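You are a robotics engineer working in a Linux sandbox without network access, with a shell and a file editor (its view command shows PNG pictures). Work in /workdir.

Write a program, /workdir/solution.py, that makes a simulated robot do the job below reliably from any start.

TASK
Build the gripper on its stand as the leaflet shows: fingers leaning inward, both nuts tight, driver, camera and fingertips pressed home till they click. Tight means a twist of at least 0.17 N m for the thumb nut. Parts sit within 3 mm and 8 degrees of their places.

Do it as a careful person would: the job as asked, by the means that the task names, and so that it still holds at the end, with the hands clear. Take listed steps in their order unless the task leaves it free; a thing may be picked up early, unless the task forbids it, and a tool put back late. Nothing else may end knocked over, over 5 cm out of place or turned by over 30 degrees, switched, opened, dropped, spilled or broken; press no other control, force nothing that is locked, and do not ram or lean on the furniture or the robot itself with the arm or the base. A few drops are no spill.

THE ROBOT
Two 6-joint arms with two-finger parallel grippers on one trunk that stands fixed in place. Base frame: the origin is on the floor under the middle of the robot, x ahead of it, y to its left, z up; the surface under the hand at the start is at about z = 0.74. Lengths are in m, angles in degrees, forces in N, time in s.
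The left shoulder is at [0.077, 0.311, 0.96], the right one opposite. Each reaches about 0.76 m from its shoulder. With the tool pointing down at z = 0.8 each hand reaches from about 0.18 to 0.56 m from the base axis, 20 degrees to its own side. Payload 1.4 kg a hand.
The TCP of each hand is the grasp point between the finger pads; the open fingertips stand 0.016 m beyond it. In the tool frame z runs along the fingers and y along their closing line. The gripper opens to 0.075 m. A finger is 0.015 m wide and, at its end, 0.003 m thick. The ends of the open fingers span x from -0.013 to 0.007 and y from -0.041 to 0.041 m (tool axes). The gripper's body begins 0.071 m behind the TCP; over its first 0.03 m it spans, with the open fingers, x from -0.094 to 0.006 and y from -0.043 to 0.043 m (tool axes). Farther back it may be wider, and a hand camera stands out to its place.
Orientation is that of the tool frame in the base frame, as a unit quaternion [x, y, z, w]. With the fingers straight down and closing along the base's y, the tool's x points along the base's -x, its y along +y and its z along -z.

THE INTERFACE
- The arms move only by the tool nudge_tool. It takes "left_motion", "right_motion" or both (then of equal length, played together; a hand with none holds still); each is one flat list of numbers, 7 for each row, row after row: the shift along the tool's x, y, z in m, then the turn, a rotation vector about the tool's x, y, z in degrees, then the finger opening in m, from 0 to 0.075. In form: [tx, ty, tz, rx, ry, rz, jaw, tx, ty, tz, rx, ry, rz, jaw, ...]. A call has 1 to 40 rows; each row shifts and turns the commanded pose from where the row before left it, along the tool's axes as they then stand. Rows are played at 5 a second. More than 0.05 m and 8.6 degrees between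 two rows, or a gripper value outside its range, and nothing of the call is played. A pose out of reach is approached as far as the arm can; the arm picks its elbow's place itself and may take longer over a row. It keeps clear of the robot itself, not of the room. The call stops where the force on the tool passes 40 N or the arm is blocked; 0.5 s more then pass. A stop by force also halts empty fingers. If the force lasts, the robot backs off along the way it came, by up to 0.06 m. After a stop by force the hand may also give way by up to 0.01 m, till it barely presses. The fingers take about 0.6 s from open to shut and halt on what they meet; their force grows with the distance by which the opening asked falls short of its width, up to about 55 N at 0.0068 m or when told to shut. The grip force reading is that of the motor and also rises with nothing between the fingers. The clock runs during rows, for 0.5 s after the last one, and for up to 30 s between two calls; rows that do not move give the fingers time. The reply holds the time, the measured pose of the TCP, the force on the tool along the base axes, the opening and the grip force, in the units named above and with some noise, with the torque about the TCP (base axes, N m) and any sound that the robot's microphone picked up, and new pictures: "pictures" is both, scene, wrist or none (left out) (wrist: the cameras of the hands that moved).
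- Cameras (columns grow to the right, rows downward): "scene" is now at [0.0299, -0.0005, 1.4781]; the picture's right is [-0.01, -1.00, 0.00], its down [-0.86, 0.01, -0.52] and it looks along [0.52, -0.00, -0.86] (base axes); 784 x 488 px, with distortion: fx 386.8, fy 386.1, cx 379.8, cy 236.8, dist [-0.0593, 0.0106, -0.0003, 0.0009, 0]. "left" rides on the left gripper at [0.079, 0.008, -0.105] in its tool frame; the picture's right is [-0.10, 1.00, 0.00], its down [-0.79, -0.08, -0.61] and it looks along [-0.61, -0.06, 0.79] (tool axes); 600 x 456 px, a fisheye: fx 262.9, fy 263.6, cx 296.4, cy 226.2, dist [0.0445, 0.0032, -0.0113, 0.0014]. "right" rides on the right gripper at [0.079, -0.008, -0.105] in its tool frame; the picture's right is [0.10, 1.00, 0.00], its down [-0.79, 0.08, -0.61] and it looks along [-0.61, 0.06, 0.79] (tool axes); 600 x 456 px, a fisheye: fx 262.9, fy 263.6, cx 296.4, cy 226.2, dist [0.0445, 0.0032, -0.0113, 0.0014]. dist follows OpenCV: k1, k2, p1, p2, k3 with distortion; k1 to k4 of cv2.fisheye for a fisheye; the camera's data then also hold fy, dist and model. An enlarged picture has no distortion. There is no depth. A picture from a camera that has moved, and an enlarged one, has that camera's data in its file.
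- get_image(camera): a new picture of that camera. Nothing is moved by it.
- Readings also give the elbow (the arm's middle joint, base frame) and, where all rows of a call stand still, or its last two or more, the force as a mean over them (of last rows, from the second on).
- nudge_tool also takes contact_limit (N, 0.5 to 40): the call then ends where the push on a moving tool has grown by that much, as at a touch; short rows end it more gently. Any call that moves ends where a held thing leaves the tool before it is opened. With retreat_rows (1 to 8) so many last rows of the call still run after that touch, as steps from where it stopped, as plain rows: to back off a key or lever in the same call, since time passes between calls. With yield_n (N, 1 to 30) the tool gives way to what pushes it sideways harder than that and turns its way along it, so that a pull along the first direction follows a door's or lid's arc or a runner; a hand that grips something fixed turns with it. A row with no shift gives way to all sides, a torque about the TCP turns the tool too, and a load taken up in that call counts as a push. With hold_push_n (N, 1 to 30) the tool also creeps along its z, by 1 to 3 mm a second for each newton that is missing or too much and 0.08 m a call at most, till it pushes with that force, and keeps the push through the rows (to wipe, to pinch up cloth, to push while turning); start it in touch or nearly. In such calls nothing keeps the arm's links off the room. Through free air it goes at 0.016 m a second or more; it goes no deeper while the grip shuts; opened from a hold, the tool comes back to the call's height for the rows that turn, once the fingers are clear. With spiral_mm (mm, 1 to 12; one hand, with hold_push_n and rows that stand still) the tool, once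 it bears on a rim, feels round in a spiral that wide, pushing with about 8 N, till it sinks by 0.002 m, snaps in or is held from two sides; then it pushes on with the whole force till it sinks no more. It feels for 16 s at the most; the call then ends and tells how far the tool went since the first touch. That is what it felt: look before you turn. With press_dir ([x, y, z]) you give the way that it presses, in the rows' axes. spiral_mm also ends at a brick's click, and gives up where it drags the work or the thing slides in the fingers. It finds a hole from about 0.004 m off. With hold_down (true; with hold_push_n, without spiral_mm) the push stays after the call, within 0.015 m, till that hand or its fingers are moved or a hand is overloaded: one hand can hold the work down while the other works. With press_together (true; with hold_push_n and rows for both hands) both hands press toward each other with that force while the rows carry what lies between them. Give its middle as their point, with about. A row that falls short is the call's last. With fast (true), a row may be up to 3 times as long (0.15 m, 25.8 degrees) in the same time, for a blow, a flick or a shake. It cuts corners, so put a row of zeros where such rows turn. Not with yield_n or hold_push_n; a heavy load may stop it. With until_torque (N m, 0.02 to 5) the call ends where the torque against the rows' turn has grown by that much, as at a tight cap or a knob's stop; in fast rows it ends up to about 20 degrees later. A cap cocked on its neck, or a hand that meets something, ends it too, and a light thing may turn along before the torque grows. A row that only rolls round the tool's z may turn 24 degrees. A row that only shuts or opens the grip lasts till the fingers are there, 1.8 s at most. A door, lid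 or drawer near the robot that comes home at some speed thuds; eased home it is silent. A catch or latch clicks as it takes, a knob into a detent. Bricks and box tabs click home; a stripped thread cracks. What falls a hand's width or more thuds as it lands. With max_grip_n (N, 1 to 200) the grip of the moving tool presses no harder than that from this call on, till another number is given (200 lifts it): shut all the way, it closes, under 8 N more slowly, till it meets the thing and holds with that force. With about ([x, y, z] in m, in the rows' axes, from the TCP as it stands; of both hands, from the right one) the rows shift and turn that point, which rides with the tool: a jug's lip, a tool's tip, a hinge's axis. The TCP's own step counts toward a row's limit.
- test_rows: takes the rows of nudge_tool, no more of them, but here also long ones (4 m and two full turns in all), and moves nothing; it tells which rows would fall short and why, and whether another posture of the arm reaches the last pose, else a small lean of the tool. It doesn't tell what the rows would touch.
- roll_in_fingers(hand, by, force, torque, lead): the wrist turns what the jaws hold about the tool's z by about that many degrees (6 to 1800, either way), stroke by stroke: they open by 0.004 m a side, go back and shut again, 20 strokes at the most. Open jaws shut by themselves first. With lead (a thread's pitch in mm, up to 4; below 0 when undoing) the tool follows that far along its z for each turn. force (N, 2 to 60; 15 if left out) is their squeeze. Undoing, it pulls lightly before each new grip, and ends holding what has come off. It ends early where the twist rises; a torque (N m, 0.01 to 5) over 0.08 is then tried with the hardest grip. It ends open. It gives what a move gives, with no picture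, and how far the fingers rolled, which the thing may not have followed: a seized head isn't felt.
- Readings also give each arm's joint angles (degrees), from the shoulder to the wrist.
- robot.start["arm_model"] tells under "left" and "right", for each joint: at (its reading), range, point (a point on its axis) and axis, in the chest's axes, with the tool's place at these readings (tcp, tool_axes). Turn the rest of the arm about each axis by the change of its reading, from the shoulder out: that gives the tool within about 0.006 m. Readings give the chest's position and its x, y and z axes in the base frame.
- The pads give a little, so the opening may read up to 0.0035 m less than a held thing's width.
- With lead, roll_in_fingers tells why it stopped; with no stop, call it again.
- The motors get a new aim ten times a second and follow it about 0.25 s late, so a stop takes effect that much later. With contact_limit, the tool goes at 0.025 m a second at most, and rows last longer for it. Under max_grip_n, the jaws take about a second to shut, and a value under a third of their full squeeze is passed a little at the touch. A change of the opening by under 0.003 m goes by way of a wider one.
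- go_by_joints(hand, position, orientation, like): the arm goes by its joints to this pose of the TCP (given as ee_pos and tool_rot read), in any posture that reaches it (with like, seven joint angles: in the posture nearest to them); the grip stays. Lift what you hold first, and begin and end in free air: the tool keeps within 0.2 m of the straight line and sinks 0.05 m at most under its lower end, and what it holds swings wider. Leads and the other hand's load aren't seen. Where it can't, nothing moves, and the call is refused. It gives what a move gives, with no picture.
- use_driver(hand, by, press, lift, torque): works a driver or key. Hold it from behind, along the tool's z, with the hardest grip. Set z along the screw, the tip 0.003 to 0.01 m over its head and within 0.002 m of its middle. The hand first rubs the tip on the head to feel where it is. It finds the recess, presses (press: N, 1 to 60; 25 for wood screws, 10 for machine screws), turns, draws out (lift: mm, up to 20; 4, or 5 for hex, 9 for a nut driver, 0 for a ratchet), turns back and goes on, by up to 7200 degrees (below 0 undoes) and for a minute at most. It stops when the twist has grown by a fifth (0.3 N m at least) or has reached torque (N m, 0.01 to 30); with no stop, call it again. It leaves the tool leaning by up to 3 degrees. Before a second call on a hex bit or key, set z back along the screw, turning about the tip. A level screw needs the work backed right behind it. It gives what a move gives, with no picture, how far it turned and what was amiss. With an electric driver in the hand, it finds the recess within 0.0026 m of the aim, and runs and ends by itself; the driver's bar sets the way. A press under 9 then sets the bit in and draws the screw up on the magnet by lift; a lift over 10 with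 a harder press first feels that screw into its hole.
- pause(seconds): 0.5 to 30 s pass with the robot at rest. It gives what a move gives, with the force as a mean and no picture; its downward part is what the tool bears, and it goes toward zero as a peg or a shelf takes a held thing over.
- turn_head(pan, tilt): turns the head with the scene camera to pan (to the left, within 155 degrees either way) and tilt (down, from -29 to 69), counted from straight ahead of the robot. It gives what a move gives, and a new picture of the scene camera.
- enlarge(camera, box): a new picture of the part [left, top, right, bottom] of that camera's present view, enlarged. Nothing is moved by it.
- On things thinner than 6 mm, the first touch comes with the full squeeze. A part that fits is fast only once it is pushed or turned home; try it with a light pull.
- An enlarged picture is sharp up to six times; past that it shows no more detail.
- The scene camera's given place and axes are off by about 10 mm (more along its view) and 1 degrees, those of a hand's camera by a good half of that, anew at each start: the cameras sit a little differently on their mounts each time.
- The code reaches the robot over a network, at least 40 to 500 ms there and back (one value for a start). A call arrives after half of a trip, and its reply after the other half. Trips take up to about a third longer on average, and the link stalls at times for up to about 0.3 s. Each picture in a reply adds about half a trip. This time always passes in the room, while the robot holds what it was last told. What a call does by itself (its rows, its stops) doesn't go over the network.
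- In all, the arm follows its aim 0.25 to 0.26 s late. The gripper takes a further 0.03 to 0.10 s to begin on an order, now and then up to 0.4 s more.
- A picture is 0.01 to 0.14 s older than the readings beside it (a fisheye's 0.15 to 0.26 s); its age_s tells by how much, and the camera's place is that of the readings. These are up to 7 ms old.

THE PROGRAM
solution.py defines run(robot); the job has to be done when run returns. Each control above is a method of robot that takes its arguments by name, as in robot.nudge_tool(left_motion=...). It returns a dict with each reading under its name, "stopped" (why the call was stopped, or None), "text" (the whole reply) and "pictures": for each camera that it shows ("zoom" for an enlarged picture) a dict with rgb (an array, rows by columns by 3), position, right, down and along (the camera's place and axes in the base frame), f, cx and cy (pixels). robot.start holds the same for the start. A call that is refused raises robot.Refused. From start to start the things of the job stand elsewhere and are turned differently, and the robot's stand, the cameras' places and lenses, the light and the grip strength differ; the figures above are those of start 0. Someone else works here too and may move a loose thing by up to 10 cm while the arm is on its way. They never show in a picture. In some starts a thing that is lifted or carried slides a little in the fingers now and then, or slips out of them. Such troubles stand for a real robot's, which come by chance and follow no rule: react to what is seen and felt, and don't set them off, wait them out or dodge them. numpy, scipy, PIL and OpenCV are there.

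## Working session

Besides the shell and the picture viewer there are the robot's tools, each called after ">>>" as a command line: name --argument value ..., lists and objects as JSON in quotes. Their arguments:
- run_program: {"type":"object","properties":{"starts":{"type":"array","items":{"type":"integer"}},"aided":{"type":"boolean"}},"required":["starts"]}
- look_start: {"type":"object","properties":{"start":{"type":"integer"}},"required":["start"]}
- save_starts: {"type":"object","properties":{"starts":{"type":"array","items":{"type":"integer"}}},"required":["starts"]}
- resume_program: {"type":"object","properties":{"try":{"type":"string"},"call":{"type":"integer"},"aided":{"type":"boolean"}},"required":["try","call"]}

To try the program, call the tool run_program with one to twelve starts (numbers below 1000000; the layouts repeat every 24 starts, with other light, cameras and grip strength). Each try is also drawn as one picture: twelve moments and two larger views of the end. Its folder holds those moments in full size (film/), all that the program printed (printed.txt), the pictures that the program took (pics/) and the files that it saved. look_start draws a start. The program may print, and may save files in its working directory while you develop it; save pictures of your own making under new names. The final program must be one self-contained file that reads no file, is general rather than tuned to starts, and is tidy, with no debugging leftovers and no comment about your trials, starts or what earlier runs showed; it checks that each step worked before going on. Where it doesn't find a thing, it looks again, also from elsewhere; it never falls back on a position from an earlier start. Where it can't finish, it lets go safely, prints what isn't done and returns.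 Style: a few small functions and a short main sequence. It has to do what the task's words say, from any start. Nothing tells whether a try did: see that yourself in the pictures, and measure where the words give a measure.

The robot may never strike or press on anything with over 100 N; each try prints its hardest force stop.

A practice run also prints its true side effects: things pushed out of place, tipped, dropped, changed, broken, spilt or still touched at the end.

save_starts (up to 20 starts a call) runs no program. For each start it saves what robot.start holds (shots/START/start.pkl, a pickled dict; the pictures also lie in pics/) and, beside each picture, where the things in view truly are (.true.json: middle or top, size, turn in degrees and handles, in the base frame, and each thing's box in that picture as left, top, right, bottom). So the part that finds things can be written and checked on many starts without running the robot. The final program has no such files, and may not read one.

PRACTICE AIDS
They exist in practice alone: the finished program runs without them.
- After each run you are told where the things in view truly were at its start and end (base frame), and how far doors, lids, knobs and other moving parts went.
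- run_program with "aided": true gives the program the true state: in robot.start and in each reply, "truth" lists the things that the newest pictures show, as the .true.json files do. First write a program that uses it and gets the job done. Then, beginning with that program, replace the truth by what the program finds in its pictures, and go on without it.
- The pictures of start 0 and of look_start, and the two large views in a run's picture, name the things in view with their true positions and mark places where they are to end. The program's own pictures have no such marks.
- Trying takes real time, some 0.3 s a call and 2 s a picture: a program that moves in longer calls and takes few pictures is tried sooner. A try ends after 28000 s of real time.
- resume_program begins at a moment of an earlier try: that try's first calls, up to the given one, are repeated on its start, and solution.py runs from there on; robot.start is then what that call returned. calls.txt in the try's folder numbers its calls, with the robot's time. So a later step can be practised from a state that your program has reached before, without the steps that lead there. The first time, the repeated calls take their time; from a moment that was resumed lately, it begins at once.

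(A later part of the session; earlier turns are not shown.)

```bash
cd /workdir && cat src/a_geo.py src/b_body.py src/c_models.py
```

```text
"""Builds the rack-and-pinion gripper on its stand, in the order of the leaflet."""
import re

import cv2
import numpy as np
from scipy.spatial import ConvexHull
from scipy.spatial.transform import Rotation

# ---------------------------------------------------------------- poses

TABLE_Z = 0.74
HANDS = ("left", "right")
EX, EY, EZ = np.eye(3)


def rot(vector):
    """Rotation matrix of a rotation vector in radians."""
    return cv2.Rodrigues(np.asarray(vector, float))[0]


def rotvec(matrix):
    return Rotation.from_matrix(matrix[:3, :3]).as_rotvec()


def pose(position=(0, 0, 0), matrix=np.eye(3)):
    out = np.eye(4)
    out[:3, :3], out[:3, 3] = matrix, position
    return out


def flat(x, y, z, yaw=0.0):
    """An upright pose, its yaw in degrees."""
    return pose((x, y, z), rot(EZ * np.radians(yaw)))


def inv(frame):
    return pose(-frame[:3, :3].T @ frame[:3, 3], frame[:3, :3].T)


def apply(frame, points):
    return np.asarray(points, float) @ frame[:3, :3].T + frame[:3, 3]


def shifted(frame, by):
    return pose(frame[:3, 3] + by, frame[:3, :3])


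def yaw_of(frame):
    return np.degrees(np.arctan2(frame[1, 0] - frame[0, 1], frame[0, 0] + frame[1, 1]))


def tilt_of(frame):
    return np.degrees(np.arccos(np.clip(frame[2, 2], -1, 1)))


def wrap(angle, period=360.0):
    return (angle + period / 2) % period - period / 2


def norm(vector):
    return float(np.linalg.norm(vector))


def unit(vector):
    return vector / np.maximum(np.linalg.norm(vector, axis=-1, keepdims=True), 1e-12)


def apart(a, b):
    """Distance (m) and angle (degrees) between two poses."""
    return norm(a[:3, 3] - b[:3, 3]), np.degrees(norm(rotvec(inv(a) @ b)))


def between(a, b, share):
    return pose(a[:3, 3] + share * (b[:3, 3] - a[:3, 3]), a[:3, :3] @ rot(share * rotvec(inv(a) @ b)))


# ---------------------------------------------------------------- arm kinematics

ARM_BASE = {"left": np.array([0.06, 0.3, 0.96]), "right": np.array([0.06, -0.3, 0.96])}
SHOULDER, UPPER_ARM, FOREARM, WRIST = 0.02, 0.264, (0.245, 0.06), 0.074
TOOL_IN_WRIST = pose((0.1663, 0, -0.044), np.array([[0, 0, 1], [0, 1, 0], [-1, 0, 0.0]]))
JOINT_LOW = np.radians([-148, -88, -76, -88, -88, -118])
JOINT_HIGH = np.radians([148, 118, 70, 88, 88, 118])
# The elbow's room counts for less: nearly straight it is unsteady, and folded up it makes friction read as a great force.
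LOW_WEIGHT, HIGH_WEIGHT = (1, 1, 0.21, 1, 1, 1), (1, 1, 0.5, 1, 1, 1)


def joints_of(reply, hand):
    """The six joint angles in radians, signed alike for both arms."""
    a = np.radians(reply[hand + "_joint angles"])
    side = 1 if hand == "right" else -1
    return np.array([side * a[0], a[1], a[3] - np.pi / 2, a[4], side * (np.pi / 2 - a[5]), side * a[6]])


def within_limits(q):
    return np.clip(q, JOINT_LOW + np.radians((0, 0, 7, 0, 0, 0)), JOINT_HIGH)


def links(hand, q):
    """The frames of the six links and of the tool."""
    steps = (((0, 0, 0), EZ), ((SHOULDER, 0, 0), EY), ((0, 0, UPPER_ARM), EY),
             ((FOREARM[0], 0, FOREARM[1]), EY), ((WRIST, 0, 0), EZ), ((0, 0, 0), EX))
    frames = [pose(ARM_BASE[hand])]
    for (offset, axis), angle in zip(steps, q):
        frames.append(frames[-1] @ pose(offset, rot(axis * angle)))
    return frames[1:] + [frames[-1] @ TOOL_IN_WRIST]


def solve_joints(hand, tools, offsets=0.0):
    """Joint readings for tool poses (..., 4, 4), and the least room left to any limit in degrees."""
    wrist = np.asarray(tools) @ inv(TOOL_IN_WRIST)
    at = wrist[..., :3, 3] - ARM_BASE[hand]
    q1 = np.arctan2(at[..., 1], at[..., 0])
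    c, s = np.cos(q1)[..., None], np.sin(q1)[..., None]
    out, side = c * wrist[..., 0, :3] + s * wrist[..., 1, :3], c * wrist[..., 1, :3] - s * wrist[..., 0, :3]
    pitch = np.arctan2(-wrist[..., 2, 0], out[..., 0])
    q5 = np.arcsin(np.clip(side[..., 0], -1, 1))
    q6 = np.arctan2(-side[..., 2], side[..., 1])
    r = np.hypot(at[..., 0], at[..., 1]) - SHOULDER - WRIST * np.cos(pitch)
    z = at[..., 2] + WRIST * np.sin(pitch)
    forearm = np.hypot(*FOREARM)
    cosine = (r * r + z * z - UPPER_ARM ** 2 - forearm ** 2) / (2 * UPPER_ARM * forearm)
    bend = np.arccos(np.clip(cosine, -1, 1))
    q2 = np.arctan2(r, z) - np.arctan2(forearm * np.sin(bend), UPPER_ARM + forearm * np.cos(bend))
    q3 = bend - np.arctan2(*FOREARM)
    q = np.stack([q1, q2, q3, pitch - q2 - q3, q5, q6], -1) - offsets
    room = np.degrees(np.minimum((q - JOINT_LOW) * LOW_WEIGHT, (JOINT_HIGH - q) * HIGH_WEIGHT).min(-1))
    return q, np.where(cosine > 1, np.minimum(room, 100 * (1 - cosine)), room)


# ---------------------------------------------------------------- solid shapes

MM = 0.001
SKIN = 0.15 * MM


class Solid:
    """A convex piece of a body, or with hole=True a piece cut out of it. Corners are in mm."""

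    def __init__(self, corners, bevel=0.0, hole=False, drawn=True):
        self.corners = np.asarray(corners, float) * MM
        self.bevel, self.hole, self.drawn = bevel * MM, hole, drawn
        hull = ConvexHull(self.corners)
        self.planes = np.unique(hull.equations.round(7), axis=0)
        edges = {}
        for face, (triangle, neighbours) in enumerate(zip(hull.simplices, hull.neighbors)):
            for corner, other in zip(triangle, neighbours):
                normals = hull.equations[[face, other], :3]
                if normals[0] @ normals[1] < 0.9995:
                    edges[tuple(sorted(set(triangle) - {corner}))] = normals
        self.edges = [(*self.corners[list(ends)], *edges[ends]) for ends in sorted(edges)]
        self.middle = (self.corners.min(0) + self.corners.max(0)) / 2
        self.radius = np.linalg.norm(self.corners - self.middle, axis=1).max() + SKIN

    def depth(self, points):
        """How far the points lie outside (positive) or inside (negative)."""
        return (points @ self.planes[:, :3].T + self.planes[:, 3]).max(-1)

    def crossing(self, points, rays):
        """The distances at which rays from the points enter and leave."""
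        height = points @ self.planes[:, :3].T + self.planes[:, 3] + (-SKIN if self.hole else SKIN)
        slope = rays @ self.planes[:, :3].T + 1e-12
        at = -height / slope
        return np.where(slope < 0, at, -np.inf).max(1), np.where(slope > 0, at, np.inf).min(1)


def square(x0, x1, y0, y1, z):
    return [(x, y, z) for x in (x0, x1) for y in (y0, y1)]


def box(x, y, length, width, z0, z1, taper=0.0, **style):
    a, b = length / 2, width / 2
    return Solid(square(x - a, x + a, y - b, y + b, z0)
                 + square(x - a + taper, x + a - taper, y - b + taper, y + b - taper, z1), **style)


def rod(x, y, radius, z0, z1, taper=0.0, **style):
    angles = np.linspace(0, 2 * np.pi, 32 if radius > 9.3 else 16, endpoint=False)
    return Solid([(x + r * np.cos(a), y + r * np.sin(a), z)
                  for r, z in ((radius, z0), (radius - taper, z1)) for a in angles], **style)


class Body:
    """A rigid thing made of solids, with points along the edges that a picture can show."""

    def __init__(self, solids, step=1.3):
        self.filled = [s for s in solids if not s.hole]
        self.holes = [s for s in solids if s.hole]
        self.corners = np.vstack([s.corners for s in self.filled])
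        self.middle = (self.corners.min(0) + self.corners.max(0)) / 2
        self.radius = np.linalg.norm(self.corners - self.middle, axis=1).max()
        rows = []
        for solid in (s for s in solids if s.drawn):
            for a, b, first, second in solid.edges:
                count = max(1, int(norm(b - a) / (step * MM) + 0.437))
                for share in (np.arange(count) + 0.5) / count:
                    rows.append([*(a + share * (b - a)), *unit(b - a), *first, *second, solid.bevel, solid.hole])
        rows = np.array(rows).reshape(-1, 14)
        smooth = (rows[:, 6:9] * rows[:, 9:12]).sum(1) > 0.9
        keep = self.true_edges(rows[:, :3], rows[:, 3:6], rows[:, 6:9], smooth) & ~(smooth & (rows[:, 13] > 0))
        self.points, self.along, self.first, self.second = np.split(rows[keep, :12], 4, axis=1)
        self.bevel, self.smooth = rows[keep, 12:13], smooth[keep]
        probes = np.vstack([np.linspace(a, b, 2 + int(norm(b - a) / (0.08 * self.radius)))
                            for solid in self.filled for a, b, _, _ in solid.edges])
        self.probes = probes[np.unique(probes // (2.5 * MM), axis=0, return_index=True)[1]]

    def depth(self, points):
        depth = np.min([s.depth(points) for s in self.filled], axis=0)
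        for hole in self.holes:
            depth = np.maximum(depth, -hole.depth(points))
        return depth

    def gap(self, points, enough):
        """The least distance of the points from this body, or enough if it is more."""
        for solid in self.filled:
            near = points[((points - solid.middle) ** 2).sum(1) < (solid.radius + max(enough, 0)) ** 2]
            if len(near):
                enough = min(enough, solid.depth(near).min())
        return enough

    def true_edges(self, points, along, normal, smooth):
        """Leaves out the seams between solids, where the surface runs on flat."""
        angles = (np.arange(24)[:, None, None] + 0.5) * np.pi / 12
        ring = points + 0.05 * MM * (np.cos(angles) * normal + np.sin(angles) * np.cross(along, normal))
        inside = (self.depth(ring) < 0).sum(0)
        return (inside > 0) & (inside < 23) & (smooth | (inside != 12))

    def hides(self, points, eye):
        """Which of the points this body hides from the eye, all in its own frame."""
        rays = unit(eye - points)
        length = np.linalg.norm(eye - points, axis=1)
        hidden = np.zeros(len(points), bool)
        near = np.flatnonzero(np.linalg.norm(np.cross(self.middle - points, rays), axis=1) < self.radius)
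        for solid in self.filled if len(near) else ():
            to_middle = solid.middle - points[near]
            miss = (to_middle ** 2).sum(1) - (to_middle * rays[near]).sum(1) ** 2
            some = near[(miss < solid.radius ** 2) & ~hidden[near]]
            enter, leave = solid.crossing(points[some], rays[some])
            enter, leave = np.maximum(enter, 0), np.minimum(leave, length[some])
            some, enter, leave = some[enter < leave], enter[enter < leave], leave[enter < leave]
            for opens, shuts in 2 * [hole.crossing(points[some], rays[some]) for hole in self.holes]:
                enter = np.where((opens <= enter) & (enter < shuts), shuts, enter)
            hidden[some[enter < leave]] = True
        return hidden

    def edges_from(self, eye):
        """The edge points that face the eye: their numbers, and their places on the rounded edges."""
        sight = unit(eye - self.points)
        a, b = (self.first * sight).sum(1, keepdims=True), (self.second * sight).sum(1, keepdims=True)
        outline = a * b < 0
        numbers = np.flatnonzero(outline[:, 0] | ~self.smooth)
        both = self.first + self.second
        outward = unit(np.where(outline, abs(b) * self.first + abs(a) * self.second, both))
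        inward = both / np.maximum(1 + (self.first * self.second).sum(1, keepdims=True), 0.3)
        return numbers, (self.points + self.bevel * (outward - inward))[numbers]
# ---------------------------------------------------------------- the kit (mm, from the middle of each underside)

SIDES = (1, -1)


def socket(x, y, length, width, z0, z1):
    return [box(x, y, length + 5.9, width + 5.9, z0, z1), box(x, y, length, width, z0, z1 - 1, hole=True),
            box(x, y, length, width, z1 - 1, z1, -0.95, hole=True)]


def pin(x, radius, z0, z1):
    return [rod(x, 0, radius, z0, z1 - 1), rod(x, 0, radius, z1 - 1, z1, 0.9)]


def stand_solids():
    solids = [box(0, -10, 190, 120, 0, 9.7, bevel=1.7), rod(0, 0, 40, 9.7, 18),
              box(0, 0, 150.3, 56.4, 18, 25.6, bevel=1.4), rod(0, 0, 20, 25.6, 38),
              rod(0, 0, 16.5, 25.6, 36.4, hole=True), rod(0, 0, 16.5, 36.4, 38, -1.45, hole=True),
              box(0, -46, 52, 29.6, 9.7, 44, bevel=1.4),
              *socket(-37, 0, 16.85, 40.7, 25.6, 34.9), *socket(0, -46, 44.8, 22.8, 44, 52.9)]
    for s in SIDES:
        solids += [box(s * 66.5, 0, 17.1, 30.2, 25.6, 70.1, bevel=1.4), *pin(s * 66, 2.9, 70.1, 105.9)]
        solids += [rod(s * 84, y, 3.9, 9.7, 11.1) for y in (-59, 39)]
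    return solids


def pinion_solids():
    tooth = [(r, s * w, z) for r, w in ((7, 1.34), (9.92, 1.34), (11.8, 0.52)) for s in SIDES for z in (0, 7.4)]
    tooth += [(7, 0, 9.65), (10.6, 0, 9.65)]
    return [rod(0, 0, 7.7, 0, 9.6), *pin(0, 6.55, 9.6, 22), rod(0, 0, 3.24, 0, 22, hole=True),
            *(Solid(apply(flat(0, 0, 0, 18 + 36 * k), tooth)) for k in range(10))]


def slider_solids():
    tooth = np.array([(s * w, y, z) for y, w in ((12.42, 2.22), (8.15, 0.68)) for s in SIDES for z in (2, 9.87)])
    return [box(0, 0, 18, 40.7, 0, 9.87, bevel=0.7), box(0, 0, 12, 16, 9.87, 33.5), box(0, 0, 12, 16, 33.5, 35, 1.5),
            box(-28, 16.385, 38, 7.93, 0, 9.87, bevel=0.7),
            *(Solid(tooth - EX * (13.06 + 2 * np.pi * k)) for k in range(6))]


def finger_solids():
    return [box(0, 0, 22, 26, 0, 20), Solid(square(-9, 9, -11, 11, 20) + square(-19, -5, -10, 10, 54)),
            box(-12, 0, 8, 14, 54, 66), box(-12, 0, 8, 14, 66, 67.5, 1)]


BODY = {kind: Body(solids) for kind, solids in {
    "stand": stand_solids(),
    "leaflet": [Solid(square(-212.5, 212.5, 0, 1, 1) + square(-212.5, 212.5, 147, 148, 266)),
                Solid(square(-205, 205, 3, 187, 0) + square(-205, 205, 146, 147, 260), drawn=False)],
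    "driver": [box(0, 0, 16.1, 40, 0, 28, bevel=1.3), *(box(0, y, 13.8, 1.9, 28, 32.8) for y in range(-15, 16, 6))],
    "motor": [rod(0, 0, 16, 0, 25.9), rod(0, 0, 15.93, 25.9, 43.7), *pin(0, 5.95, 43.7, 48), *pin(0, 3, 48, 64)],
    "channel": [box(0, 0, 150, 55.7, 0, 15.6, bevel=0.66), box(0, 0, 112.3, 42.2, 5.1, 15.6, hole=True),
                *(rod(x, 0, r, 0, 15.6, hole=True) for x, r in ((-66, 3.55), (0, 6.6), (66, 3.55)))],
    "pinion": pinion_solids(),
    "slider": slider_solids(),
    "cover": [box(0, 0, 150, 56, 0, 7.9), *(box(s * 36.5, 0, 30.9, 17.4, 0, 7.9, hole=True) for s in SIDES),
              *(rod(x, 0, r, 0, 7.9, hole=True) for x, r in ((-66, 3.4), (0, 7.2), (66, 3.4)))],
    "nut": [rod(0, 0, 7.1, 0, 4.3), rod(0, 0, 11.85, 4.3, 14, bevel=0.6), rod(0, 0, 3.2, 0, 14, hole=True)],
    "finger": finger_solids(),
    "fingertip": [box(0, 0, 15, 21, 0, 21.9), box(0, 0, 15, 21, 21.9, 25.9, 2.5)],
    "camera": [box(0, 0, 44, 22, 0, 25.9, bevel=1.65), *(rod(s * 12, 0, 6.5, 25.9, 28.7) for s in SIDES)],
}.items()}

KIT = {"channel": 1, "cover": 1, "slider": 2, "camera": 1, "fingertip": 2, "nut": 2, "pinion": 1,
       "finger": 2, "motor": 1, "driver": 1}
# The turn in degrees after which a part looks the same; 0 for a round part.
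PERIOD = {"stand": 360, "leaflet": 360, "driver": 180, "motor": 0, "channel": 180, "pinion": 36, "slider": 360,
          "cover": 180, "nut": 0, "finger": 360, "fingertip": 180, "camera": 180}


def symmetries(kind):
    return [flat(0, 0, 0, yaw) for yaw in range(0, 360, PERIOD[kind] or 15)]


def jaw_body(side):
    """One finger of the robot, in the tool frame with the grip shut."""
    cuts = [[(front, side * inner, z), (front, side * thick, z), (back, side * inner, z), (back, side * thin, z)]
            for z, front, back, inner, thick, thin in
            ((12.7, 5.5, -4.9, -0.1, 2.8, 2.8), (-14.3, 6.5, -27.6, 0.4, 7.0, 4.0),
             (-54.7, 8.5, -58.5, 1.8, 21.3, 14.8), (-67.8, 9.2, -75.0, 2.4, 21.0, 14.8))]
    plate = box(-47, side * 8.5, 94, 17, -68, -55.5, drawn=False)
    return Body([Solid(cuts[k] + cuts[k + 1], drawn=k < 2) for k in range(3)] + [plate], step=1.0)


JAWS = [jaw_body(side) for side in SIDES]
PALM = Body([box(-44, 0, 100, 96, -102, -70), rod(-44, 0, 34, -200, -102)], step=50)
LENS = Body([box(82, 0, 28, 42, -124, -94), box(40, 0, 90, 30, -128, -108)], step=50)
OUTERMOST = MM * np.array([(x, s * y, z) for x, y, z in ((96, 21, -94), (6, 48, -70), (-94, 45, -58)) for s in SIDES])
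PLATFORM = Body([box(41, 0, 234, 820, 700, 895), rod(-40, 0, 30, 895, 1450)], step=500)


def hand_scene(tool, opening, traced=False):
    jaws = [(jaw, tool @ pose(EY * side * opening / 2), traced) for jaw, side in zip(JAWS, SIDES)]
    return jaws + [(PALM, tool, False)]
```

```bash
cd /workdir && cat src/d_view.py src/e_find.py
```

```text
# ---------------------------------------------------------------- pictures and fitting shapes to them

class View:
    """One picture with its lens."""

    def __init__(self, picture):
        self.rgb = np.asarray(picture["rgb"])
        self.height, self.width = self.rgb.shape[:2]
        self.model, self.dist = picture.get("model"), picture.get("dist")
        self.focal = np.array([picture["f"], picture.get("fy", picture["f"])])
        self.centre = np.array([picture["cx"], picture["cy"]]) - 0.5
        axes = np.array([picture["right"], picture["down"], picture["along"]]).T
        self.told = pose(picture["position"], Rotation.from_matrix(axes).as_matrix())
        self.tone = cv2.GaussianBlur(100 * np.log(self.rgb.astype(np.float32) + 40), (0, 0), 0.7)
        self.grains = {}

    def project(self, points):
        """Pixels of points given in the camera's frame."""
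        points = np.asarray(points, float)
        if self.model == "fisheye":
            off = np.maximum(np.hypot(points[..., :1], points[..., 1:2]), 1e-9)
            angle = np.arctan2(off, points[..., 2:])
            bent = 1 + sum(k * np.minimum(angle, 1.4) ** (2 * i + 2) for i, k in enumerate(self.dist))
            return points[..., :2] / off * angle * bent * self.focal + self.centre
        at = points[..., :2] / np.maximum(points[..., 2:], 1e-3)
        if self.model == "radial":
            k1, k2, p1, p2, k3 = self.dist
            x, y = at[..., :1], at[..., 1:]
            r2 = np.minimum(x * x + y * y, 2.5)
            at = at * (1 + k1 * r2 + k2 * r2 ** 2 + k3 * r2 ** 3) + np.concatenate(
                [2 * p1 * x * y + p2 * (r2 + 2 * x * x), p1 * (r2 + 2 * y * y) + 2 * p2 * x * y], -1)
        return at * self.focal + self.centre

    def shows(self, pixels, border=4):
        inside = (pixels > border).all(-1) & (pixels < np.array([self.width, self.height]) - 1 - border).all(-1)
        if self.model == "fisheye":
            inside &= np.linalg.norm(pixels - self.centre, axis=-1) < 1.13 * self.focal[0] - border
        return inside

    def cover(self, scene):
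        """A mask of the pixels that the bodies of a scene cover."""
        mask = np.zeros((self.height, self.width), np.uint8)
        for body, frame, _ in scene:
            for solid in body.filled:
                corners = apply(frame, solid.corners)
                if corners[:, 2].min() > 0.005:
                    cv2.fillConvexPoly(mask, cv2.convexHull((8 * self.project(corners)).astype(np.int32)), 1, shift=3)
        return mask

    def grain(self, shrink):
        """The direction and sureness of the edge at each pixel of the shrunk picture."""
        if shrink not in self.grains:
            small = cv2.resize(self.tone, None, fx=1 / shrink, fy=1 / shrink, interpolation=cv2.INTER_AREA)
            dx, dy = (cv2.Sobel(small, cv2.CV_32F, *order) / 8 for order in ((1, 0), (0, 1)))
            xx, yy, xy = (dx * dx).sum(2), (dy * dy).sum(2), (dx * dy).sum(2)
            size = np.sqrt(xx + yy) + 1e-6
            self.grains[shrink] = np.dstack([xx - yy, 2 * xy]) / (size * (size + 6))[..., None]
        return self.grains[shrink]


def sample(image, pixels):
    at = np.ascontiguousarray(pixels, np.float32).reshape(len(pixels), -1, 2)
    out = cv2.remap(image, at, None, cv2.INTER_LINEAR, borderMode=cv2.BORDER_REPLICATE)
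    return out.reshape(pixels.shape[:-1] + image.shape[2:])


class Trace:
    """The edges that one view should show. A scene is a list of (body, pose in the camera, traced)."""

    def __init__(self, view, scene):
        self.view, self.pieces = view, []
        for index, (body, frame, traced) in enumerate(scene):
            if not traced:
                continue
            numbers, points = body.edges_from(inv(frame)[:3, 3])
            sharp = apply(frame, body.points[numbers])
            pixels = view.project(sharp)
            stride = view.project(sharp + body.along[numbers] @ frame[:3, :3].T * MM) - pixels
            cell = np.column_stack([pixels // 2.5, np.arctan2(*stride.T) % np.pi // 0.8])
            scale = view.focal[0] * MM / np.linalg.norm(sharp, axis=1)
            seen = np.flatnonzero(view.shows(pixels) & (sharp[:, 2] > 0.01)
                                  & (np.linalg.norm(stride, axis=1) > 0.2 * scale))
            for other, there, _ in scene:
                seen = seen[~other.hides(apply(inv(there), sharp[seen]), inv(there)[:3, 3])]
            seen = seen[np.unique(cell[seen], axis=0, return_index=True)[1]]
            self.pieces.append((index, numbers[seen], points[seen], body.along[numbers[seen]]))
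        self.owner = np.concatenate([np.full(len(p[1]), p[0]) for p in self.pieces])

    def points(self, scene, slide=0.0):
        return np.vstack([apply(scene[index][1], points + slide * along) for index, _, points, along in self.pieces])

    def pixels(self, scene, slide=0.0):
        return self.view.project(self.points(scene, slide))

    def aim(self, scene):
        self.origin = self.pixels(scene)
        self.tangent = unit(self.pixels(scene, 0.1 * MM) - self.origin)
        self.normal = self.tangent[:, ::-1] * (1, -1)

    def search(self, scene, reach):
        """Lists the strongest steps in tone across each edge, within reach (pixels)."""
        self.aim(scene)
        stride = max(0.5, reach / 14)
        across = np.arange(-reach - 1.5, reach + 1.6, stride)
        spots = (self.origin[:, None, None] + across[:, None, None] * self.normal[:, None, None]
                 + np.array([-1.5, 0, 1.5])[:, None] * self.tangent[:, None, None])
        profile = sample(self.view.tone, spots).mean(2)
        step = np.linalg.norm(profile[:, 2:] - profile[:, :-2], axis=2) / (2 * stride)
        before, here, after = step[:, :-2], step[:, 1:-1], step[:, 2:]
        strength = np.where((here > before) & (here >= after) & (here > 1.6), here, 0)
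        place = across[2:-2] + stride * (after - before) / np.maximum(2 * (2 * here - before - after), 1e-6)
        best = np.argsort(-strength, axis=1)[:, :4]
        self.strength = np.take_along_axis(strength, best, 1)
        self.place = np.where(self.strength > 0, np.take_along_axis(place, best, 1), 1e3)

    def moved(self, scene):
        return ((self.pixels(scene) - self.origin) * self.normal).sum(1)

    def match(self, scene, spread):
        """For each edge point: how far off its likeliest step lies, and the trust in that step."""
        off = self.place - self.moved(scene)[:, None]
        trust = self.strength / (self.strength + 4) * np.exp(-0.5 * np.minimum(off / spread, 30) ** 2)
        best = trust.argmax(1)[:, None]
        return np.take_along_axis(off, best, 1)[:, 0], np.take_along_axis(trust, best, 1)[:, 0]

    def agreement(self, pixels, some, shrink):
        """How well the picture's edges run like some of ours, for each of many sets of their pixels."""
        nx, ny = self.normal[some].T
        found = sample(self.view.grain(shrink), (pixels + 0.5) / shrink - 0.5)
        return np.einsum("nsk,nk->s", found, np.column_stack([nx * nx - ny * ny, 2 * nx * ny])) / len(nx)

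    def scores(self, scene, shifts):
        """The agreement for each of these shifts of the camera."""
        self.aim(scene)
        some = slice(None, None, max(1, len(self.origin) // 100))
        return self.agreement(self.view.project(self.points(scene)[some, None] - shifts), some, 2)

    def best_shift(self, scene, reach):
        """The shift in the picture, within reach (pixels), at which the edges fit best, and how well."""
        self.aim(scene)
        shrink = max(1, round(reach / 13))
        some = slice(None, None, max(1, len(self.origin) // 250))
        span = shrink * np.arange(-int(reach / shrink), int(reach / shrink) + 1)
        shifts = np.stack(np.meshgrid(span, span), -1).reshape(-1, 2)
        score = self.agreement(self.origin[some, None] + shifts, some, shrink)
        return shifts[score.argmax()], float(score.max())


class Fit:
    """Finds the numbers x for which the scenes of layout(x), one for each view, fit the pictures.

    doubt is how far each number may be from zero; reach is how far off (pixels) the edges may lie at first,
    after a search by plain shifts of up to sweep pixels."""

    def __init__(self, views, layout, doubt, reach=6.0, sweep=0.0, start=None):
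        self.views, self.layout, self.doubt = views, layout, np.asarray(doubt, float)
        self.x = np.zeros(len(doubt)) if start is None else np.array(start, float)
        self.quality, self.support, self.spread = 0.0, -np.inf, np.diag(self.doubt ** 2)
        if not self.retrace():
            return
        if sweep:
            shifts = [t.best_shift(s, sweep)[0] for t, s in zip(self.traces, layout(self.x))]
            for _ in range(2):
                self.improve([(t.normal @ by - t.moved(s), np.full(len(t.normal), 2 / len(t.normal)))
                              for t, s, by in zip(self.traces, layout(self.x), shifts)], max(1.0, sweep / 16))
            if not self.retrace():
                return
        while reach > 2.5:
            self.settle(reach, 2)
            reach *= 0.6
        if self.retrace():
            self.settle(2.5, 3)
            self.settle(1.8, 4)
            agree = np.concatenate([abs(t.match(s, 0.8)[0]) < 0.8 for t, s in zip(self.traces, layout(self.x))])
            self.quality, self.support = agree.sum() / max(len(agree), 40), (agree - 0.45).sum()

    def retrace(self):
        self.traces = [Trace(view, scene) for view, scene in zip(self.views, self.layout(self.x))]
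        return all(len(trace.owner) >= 8 for trace in self.traces)

    def settle(self, reach, rounds):
        for trace, scene in zip(self.traces, self.layout(self.x)):
            trace.search(scene, reach)
        for _ in range(rounds):
            self.improve([t.match(s, reach / 2.5) for t, s in zip(self.traces, self.layout(self.x))], reach / 1.5)

    def improve(self, matches, noise):
        def moved(x):
            return np.concatenate([t.moved(s) for t, s in zip(self.traces, self.layout(x))])

        here = moved(self.x)
        slopes = np.column_stack([(moved(self.x + 1e-3 * step) - here) * 1e3 for step in np.diag(self.doubt)])
        off, trust = (np.concatenate(column) for column in zip(*matches))
        weighted = slopes.T * trust / noise ** 2
        spread = np.linalg.inv(weighted @ slopes + np.eye(len(self.x)))
        self.x = self.x + self.doubt * (spread @ (weighted @ off - self.x / self.doubt))
        self.spread = spread * np.outer(self.doubt, self.doubt)


def nudged(frame, x, about=(0, 0, 0)):
    """The frame shifted by x[:3] and turned by x[3:6] about a point, all in its own axes."""
    return frame @ pose(np.add(about, x[:3]), rot(x[3:6])) @ pose(np.negative(about))


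def fit_part(view, body, place, hiding, doubt, sweep=0.0, start=None):
    """Fits one body, whose pose in the camera is place(x), looking up to sweep (mm) aside. That pose is the fit's frame.

    Two more numbers take up a turn of the pinion's teeth, and errors in size, which would else be taken for distance."""
    middle = apply(place(np.zeros(len(doubt))), body.middle)
    scale = view.focal[0] * MM / norm(middle)

    def fitted(spin):
        def frame(x):
            return place(x) @ flat(0, 0, 0, spin * (1 + x[-2]))

        fit = Fit([view], lambda x: [[(body, shifted(frame(x), middle * x[-1]), True)] + hiding],
                  [*doubt, 0.5, 0.15 * MM / body.radius], max(4, (0.8 + sweep / 12) * scale), sweep * scale,
                  start and (*start, 0, 0))
        fit.frame = frame(fit.x)
        return fit

    plain = fitted(0)
    if body is BODY["pinion"] and plain.quality < 0.7:
        return better(plain, best_of(map(fitted, (7, -7, 15, -15))))
    return plain


def better(first, second):
    """The first fit, unless the second is clearly better."""
    return second if second.quality > first.quality + 0.05 and second.support > first.support + 6 else first


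def best_of(fits):
    return max(fits, key=lambda fit: fit.quality)


# ---------------------------------------------------------------- finding things on the mat

DEG = np.radians(1)
CELL = 2.5 * MM
GROUND = np.dstack(np.broadcast_arrays(np.arange(-0.1, 1, CELL)[:, None], np.arange(-1, 1, CELL), TABLE_Z))

# Against the mat: lightness, red less green and blue less green (logarithms), and the patch's area in mm2.
LOOKS = {"stand": (-0.2, 0.23, 0.1, 23000), "channel": (0.16, 0.24, 0.11, 8400), "cover": (-0.6, 0.2, 0.1, 8000),
         "slider": (-0.38, -0.16, 0.43, 2000), "camera": (-0.44, 0.65, 0.04, 2000),
         "fingertip": (-0.22, 0.5, -0.31, 1000), "nut": (-0.3, 0.3, -0.37, 770), "pinion": (-0.55, 0.24, -0.36, 670),
         "finger": (0.17, 0.21, 0.07, 1460), "motor": (-0.2, 0.21, 0.03, 1050), "driver": (-0.65, -0.27, -0.16, 650)}


def cells_of(points):
    return ((points - GROUND[0, 0])[:, :2] / CELL).round().astype(np.int32)


class Thing:
    """A thing on the bench. A part is loose until it is built in, and doubtful while it may lie otherwise than it seems."""

    def __init__(self, kind, frame, doubtful=False, body=None):
        self.kind, self.body, self.frame, self.doubtful = kind, body or BODY[kind], frame, doubtful
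        self.loose, self.stays_in_reach, self.seat, self.stops = kind in KIT, False, None, 0

    @property
    def middle(self):
        return apply(self.frame, self.body.middle)

    @property
    def corners(self):
        return apply(self.frame, self.body.corners)

    @property
    def on_mat(self):
        return self.corners[:, 2].min() < TABLE_Z + 0.005

    @property
    def toppled(self):
        return self.on_mat and tilt_of(self.frame) > 20


def scene_of(things, camera, traced=True):
    back = inv(camera)
    return [(thing.body, back @ thing.frame, traced) for thing in things]


class TopView:
    """A picture laid flat on the table, as colours relative to the mat."""

    def __init__(self, view, camera):
        self.view, self.camera = view, camera
        points = apply(inv(camera), GROUND)
        self.pixels = view.project(points)
        seen = view.shows(self.pixels) & (points[..., 2] > 0)
        tone = cv2.GaussianBlur(np.log(sample(view.rgb, self.pixels).astype(np.float32) + 12), (0, 0), 0.6)
        hue = tone[..., ::2] - tone[..., 1:2]
        green = seen & (hue[..., 0] < -0.15) & (hue[..., 1] < 0.12) & (np.hypot(*GROUND.T[:2]).T < 0.7)
        self.mat = seen & (np.linalg.norm(hue - (np.median(hue[green], 0) if green.any() else 9), axis=2) < 0.1)
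        weight = cv2.erode(self.mat.astype(np.uint8), np.ones((5, 5)))
        tone -= cv2.blur(tone * weight[..., None], (51, 51)) / (cv2.blur(1.0 * weight, (51, 51))[..., None] + 1e-6)
        self.colour = np.dstack([tone.mean(2), tone[..., ::2] - tone[..., 1:2]])
        self.inside = np.zeros_like(weight)
        wide = cv2.findNonZero(cv2.morphologyEx(weight, cv2.MORPH_OPEN, np.ones((9, 9))))
        if wide is not None:
            cv2.fillConvexPoly(self.inside, cv2.convexHull(wide), 1)
        self.inside = seen & (self.inside > 0)

    def bins(self):
        """Blocks that take up all the room where a big yellow thing may stand."""
        yellow = (self.colour[..., 1] > 0.2) & (self.colour[..., 2] < -0.35) & self.view.shows(self.pixels)
        yellow = cv2.dilate(yellow.astype(np.uint8), np.ones((5, 5)))
        outlines = [cv2.approxPolyDP(cv2.convexHull(outline), 2, True)[:, 0]
                    for outline in cv2.findContours(yellow, cv2.RETR_EXTERNAL, cv2.CHAIN_APPROX_SIMPLE)[0]
                    if cv2.contourArea(outline) * CELL ** 2 > 0.015]
        return [Body([Solid([GROUND[row, column] / MM + EZ * up for column, row in outline for up in (0, 130)], drawn=False)])
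                for outline in outlines]

    def spots(self, kind, known):
        """Where the middle of such a part may be, the likeliest first, leaving out the known scene."""
        *colour, area = LOOKS[kind]
        way = unit(np.array(colour[1:]))
        along, across = self.colour[..., 1:] @ way, self.colour[..., 1:] @ (way[1], -way[0])
        taken = sample(cv2.dilate(self.view.cover(known), np.ones((3, 3))), self.pixels) > 0
        mask = (self.inside & ~taken & (along > 0.13) & (abs(across) < 0.05 + 0.35 * along)).astype(np.float32)
        size = 0.45 * np.sqrt(area) * MM / CELL
        near = cv2.GaussianBlur(mask, (0, 0), size)
        peak = near - cv2.GaussianBlur(near, (0, 0), 1.7 * size)
        tops = np.argwhere((peak > 0.1) & (peak == cv2.dilate(peak, np.ones((int(2 * size) * 2 + 1,) * 2))))
        mean = cv2.GaussianBlur(self.colour * mask[..., None], (0, 0), size)
        found, eye = [], self.camera[:3, 3]
        height = BODY[kind].middle[2] * (1.25 if kind == "motor" else 0.7)  # The motor's sides mirror the mat.
        for at in map(tuple, tops):
            odd = norm([*((mean[at] / near[at] - colour) / (0.2, 0.1, 0.08)), np.log(peak[at] / 0.35) / 0.25])
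            found.append((odd, GROUND[at] + (eye - GROUND[at]) * height / (eye[2] - TABLE_Z)))
        return [spot for odd, spot in sorted(found, key=lambda item: item[0]) if odd < 5.5]


def slid(frame, x):
    """The frame shifted by x[:3] and turned by x[3] about the vertical."""
    return pose(frame[:3, 3] + x[:3], rot(EZ * x[3]) @ frame[:3, :3])


def dragged(frame, to):
    """The frame shifted and turned toward another, but only as it can on a level ground."""
    return slid(frame, (*(to - frame)[:2, 3], 0, rotvec(to @ inv(frame))[2]))


def resting(body, turn=np.eye(3)):
    """The pose of a body that is turned so, with its middle over the origin and its lowest corner on the ground."""
    return pose(-np.r_[(turn @ body.middle)[:2], (body.corners @ turn[2]).min()], turn)


def toppled_rests(kind):
    """The poses other than upright in which a part is likely to come to rest."""
    body, ups = BODY[kind], [EZ]
    cloud = np.random.default_rng(0).uniform(body.corners.min(0), body.corners.max(0), (20000, 3))
    weight, planes = cloud[body.depth(cloud) < 0].mean(0), ConvexHull(body.corners).equations
    heights = -planes @ (*weight, 1)
    for down, height in zip(planes[:, :3], heights):
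        steady = (planes @ (*(weight + height * down), 1)).max() < 0.01 * MM and height < 2.6 * heights.min()
        if steady and all(apply(turn, up) @ down > -0.94 for up in ups for turn in symmetries(kind)):
            ups.append(-down)
    return [resting(body, rot(unit(np.cross(up, EZ) + 1e-6 * EX) * np.arccos(max(up[2], -1)))) for up in ups[1:]]


def recognise(view, camera, kind, spot, known, rest=None, yaws=None):
    """The best fit of such a part, lying near the spot, to the picture. Its pose is the fit's frame."""
    body, back = BODY[kind], inv(camera)
    sweep = view.focal[0] / norm(spot - camera[:3, 3]) * (0.006 + 0.3 * body.radius)
    hiding = [(other, frame, False) for other, frame, _ in known]

    def promise(frame):
        scene = [(body, back @ frame, True)]
        trace = Trace(view, scene)
        return trace.best_shift(scene, sweep)[1] if len(trace.owner) > 20 else -1

    def fitted(frame):
        fit = Fit([view], lambda x: [[(body, back @ slid(frame, x), True)] + hiding],
                  [0.02, 0.02, 0.001, 0.2], max(5, sweep / 4), sweep)
        sight = frame[:3, 3] - camera[:3, 3]
        fit.frame = shifted(slid(frame, fit.x), -sight * fit.x[2] / sight[2])
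        return fit

    frames = [flat(*spot[:2], TABLE_Z, yaw) @ (resting(body) if rest is None else rest)
              for yaw in yaws or range(0, PERIOD[kind] or 1, 4 if kind in ("channel", "cover") else 10)]
    return best_of(map(fitted, sorted(frames, key=promise)[-4:]))


def recognise_propped(view, camera, body, frame, known, tilt):
    """Fits a part that lies nearly in this pose, but is propped up on something with about that tilt."""
    def place(x):
        middle = apply(frame, body.middle)
        return shifted(resting(body, rot(x[2:]) @ frame[:3, :3]), (*(middle[:2] + x[:2]), TABLE_Z))

    hiding, scale = [(other, there, False) for other, there, _ in known], view.focal[0] * MM / apart(frame, camera)[0]
    fit = Fit([view], lambda x: [[(body, inv(camera) @ place(x), True)] + hiding], [0.01, 0.01, 0.25, 0.25, 0.25],
              max(5, 3 * scale), 5 * scale, (0, 0, *tilt, 0))
    fit.frame = place(fit.x)
    return fit


def recognise_fallen(view, camera, kind, spot, known):
    """Like recognise, for a part that may have toppled. The cover is the same either way up; the pinion rolls."""
    rests = [rest @ flat(0, 0, 0, spin) for rest in toppled_rests(kind) if kind != "cover"
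             for spin in ((0, 12, 24) if kind == "pinion" else (0,))]
    fits = [recognise(view, camera, kind, spot, known, rest, range(first, first + 90, 10))
            for rest in rests for first in range(0, 360, 90)]
    fits = sorted([recognise(view, camera, kind, spot, known)] + fits, key=lambda fit: -fit.support)
    if fits[0].quality > 0.7:
        return fits[0]
    return better(fits[0], best_of(recognise_propped(view, camera, BODY[kind], fit.frame, known, tilt)
                                   for fit in fits[:3] for tilt in ((0.2, 0), (0, 0.2), (-0.2, 0), (0, -0.2))))


def level(camera, frame):
    """The camera's pose, changed as little as it takes to make a thing that it saw stand flat on the table."""
    axis = np.cross(frame[:3, 2], EZ)
    turned = pose(camera[:3, 3], rot(axis) @ camera[:3, :3])
    return shifted(turned, EZ * (TABLE_Z - (turned @ inv(camera) @ frame)[2, 3]))
```

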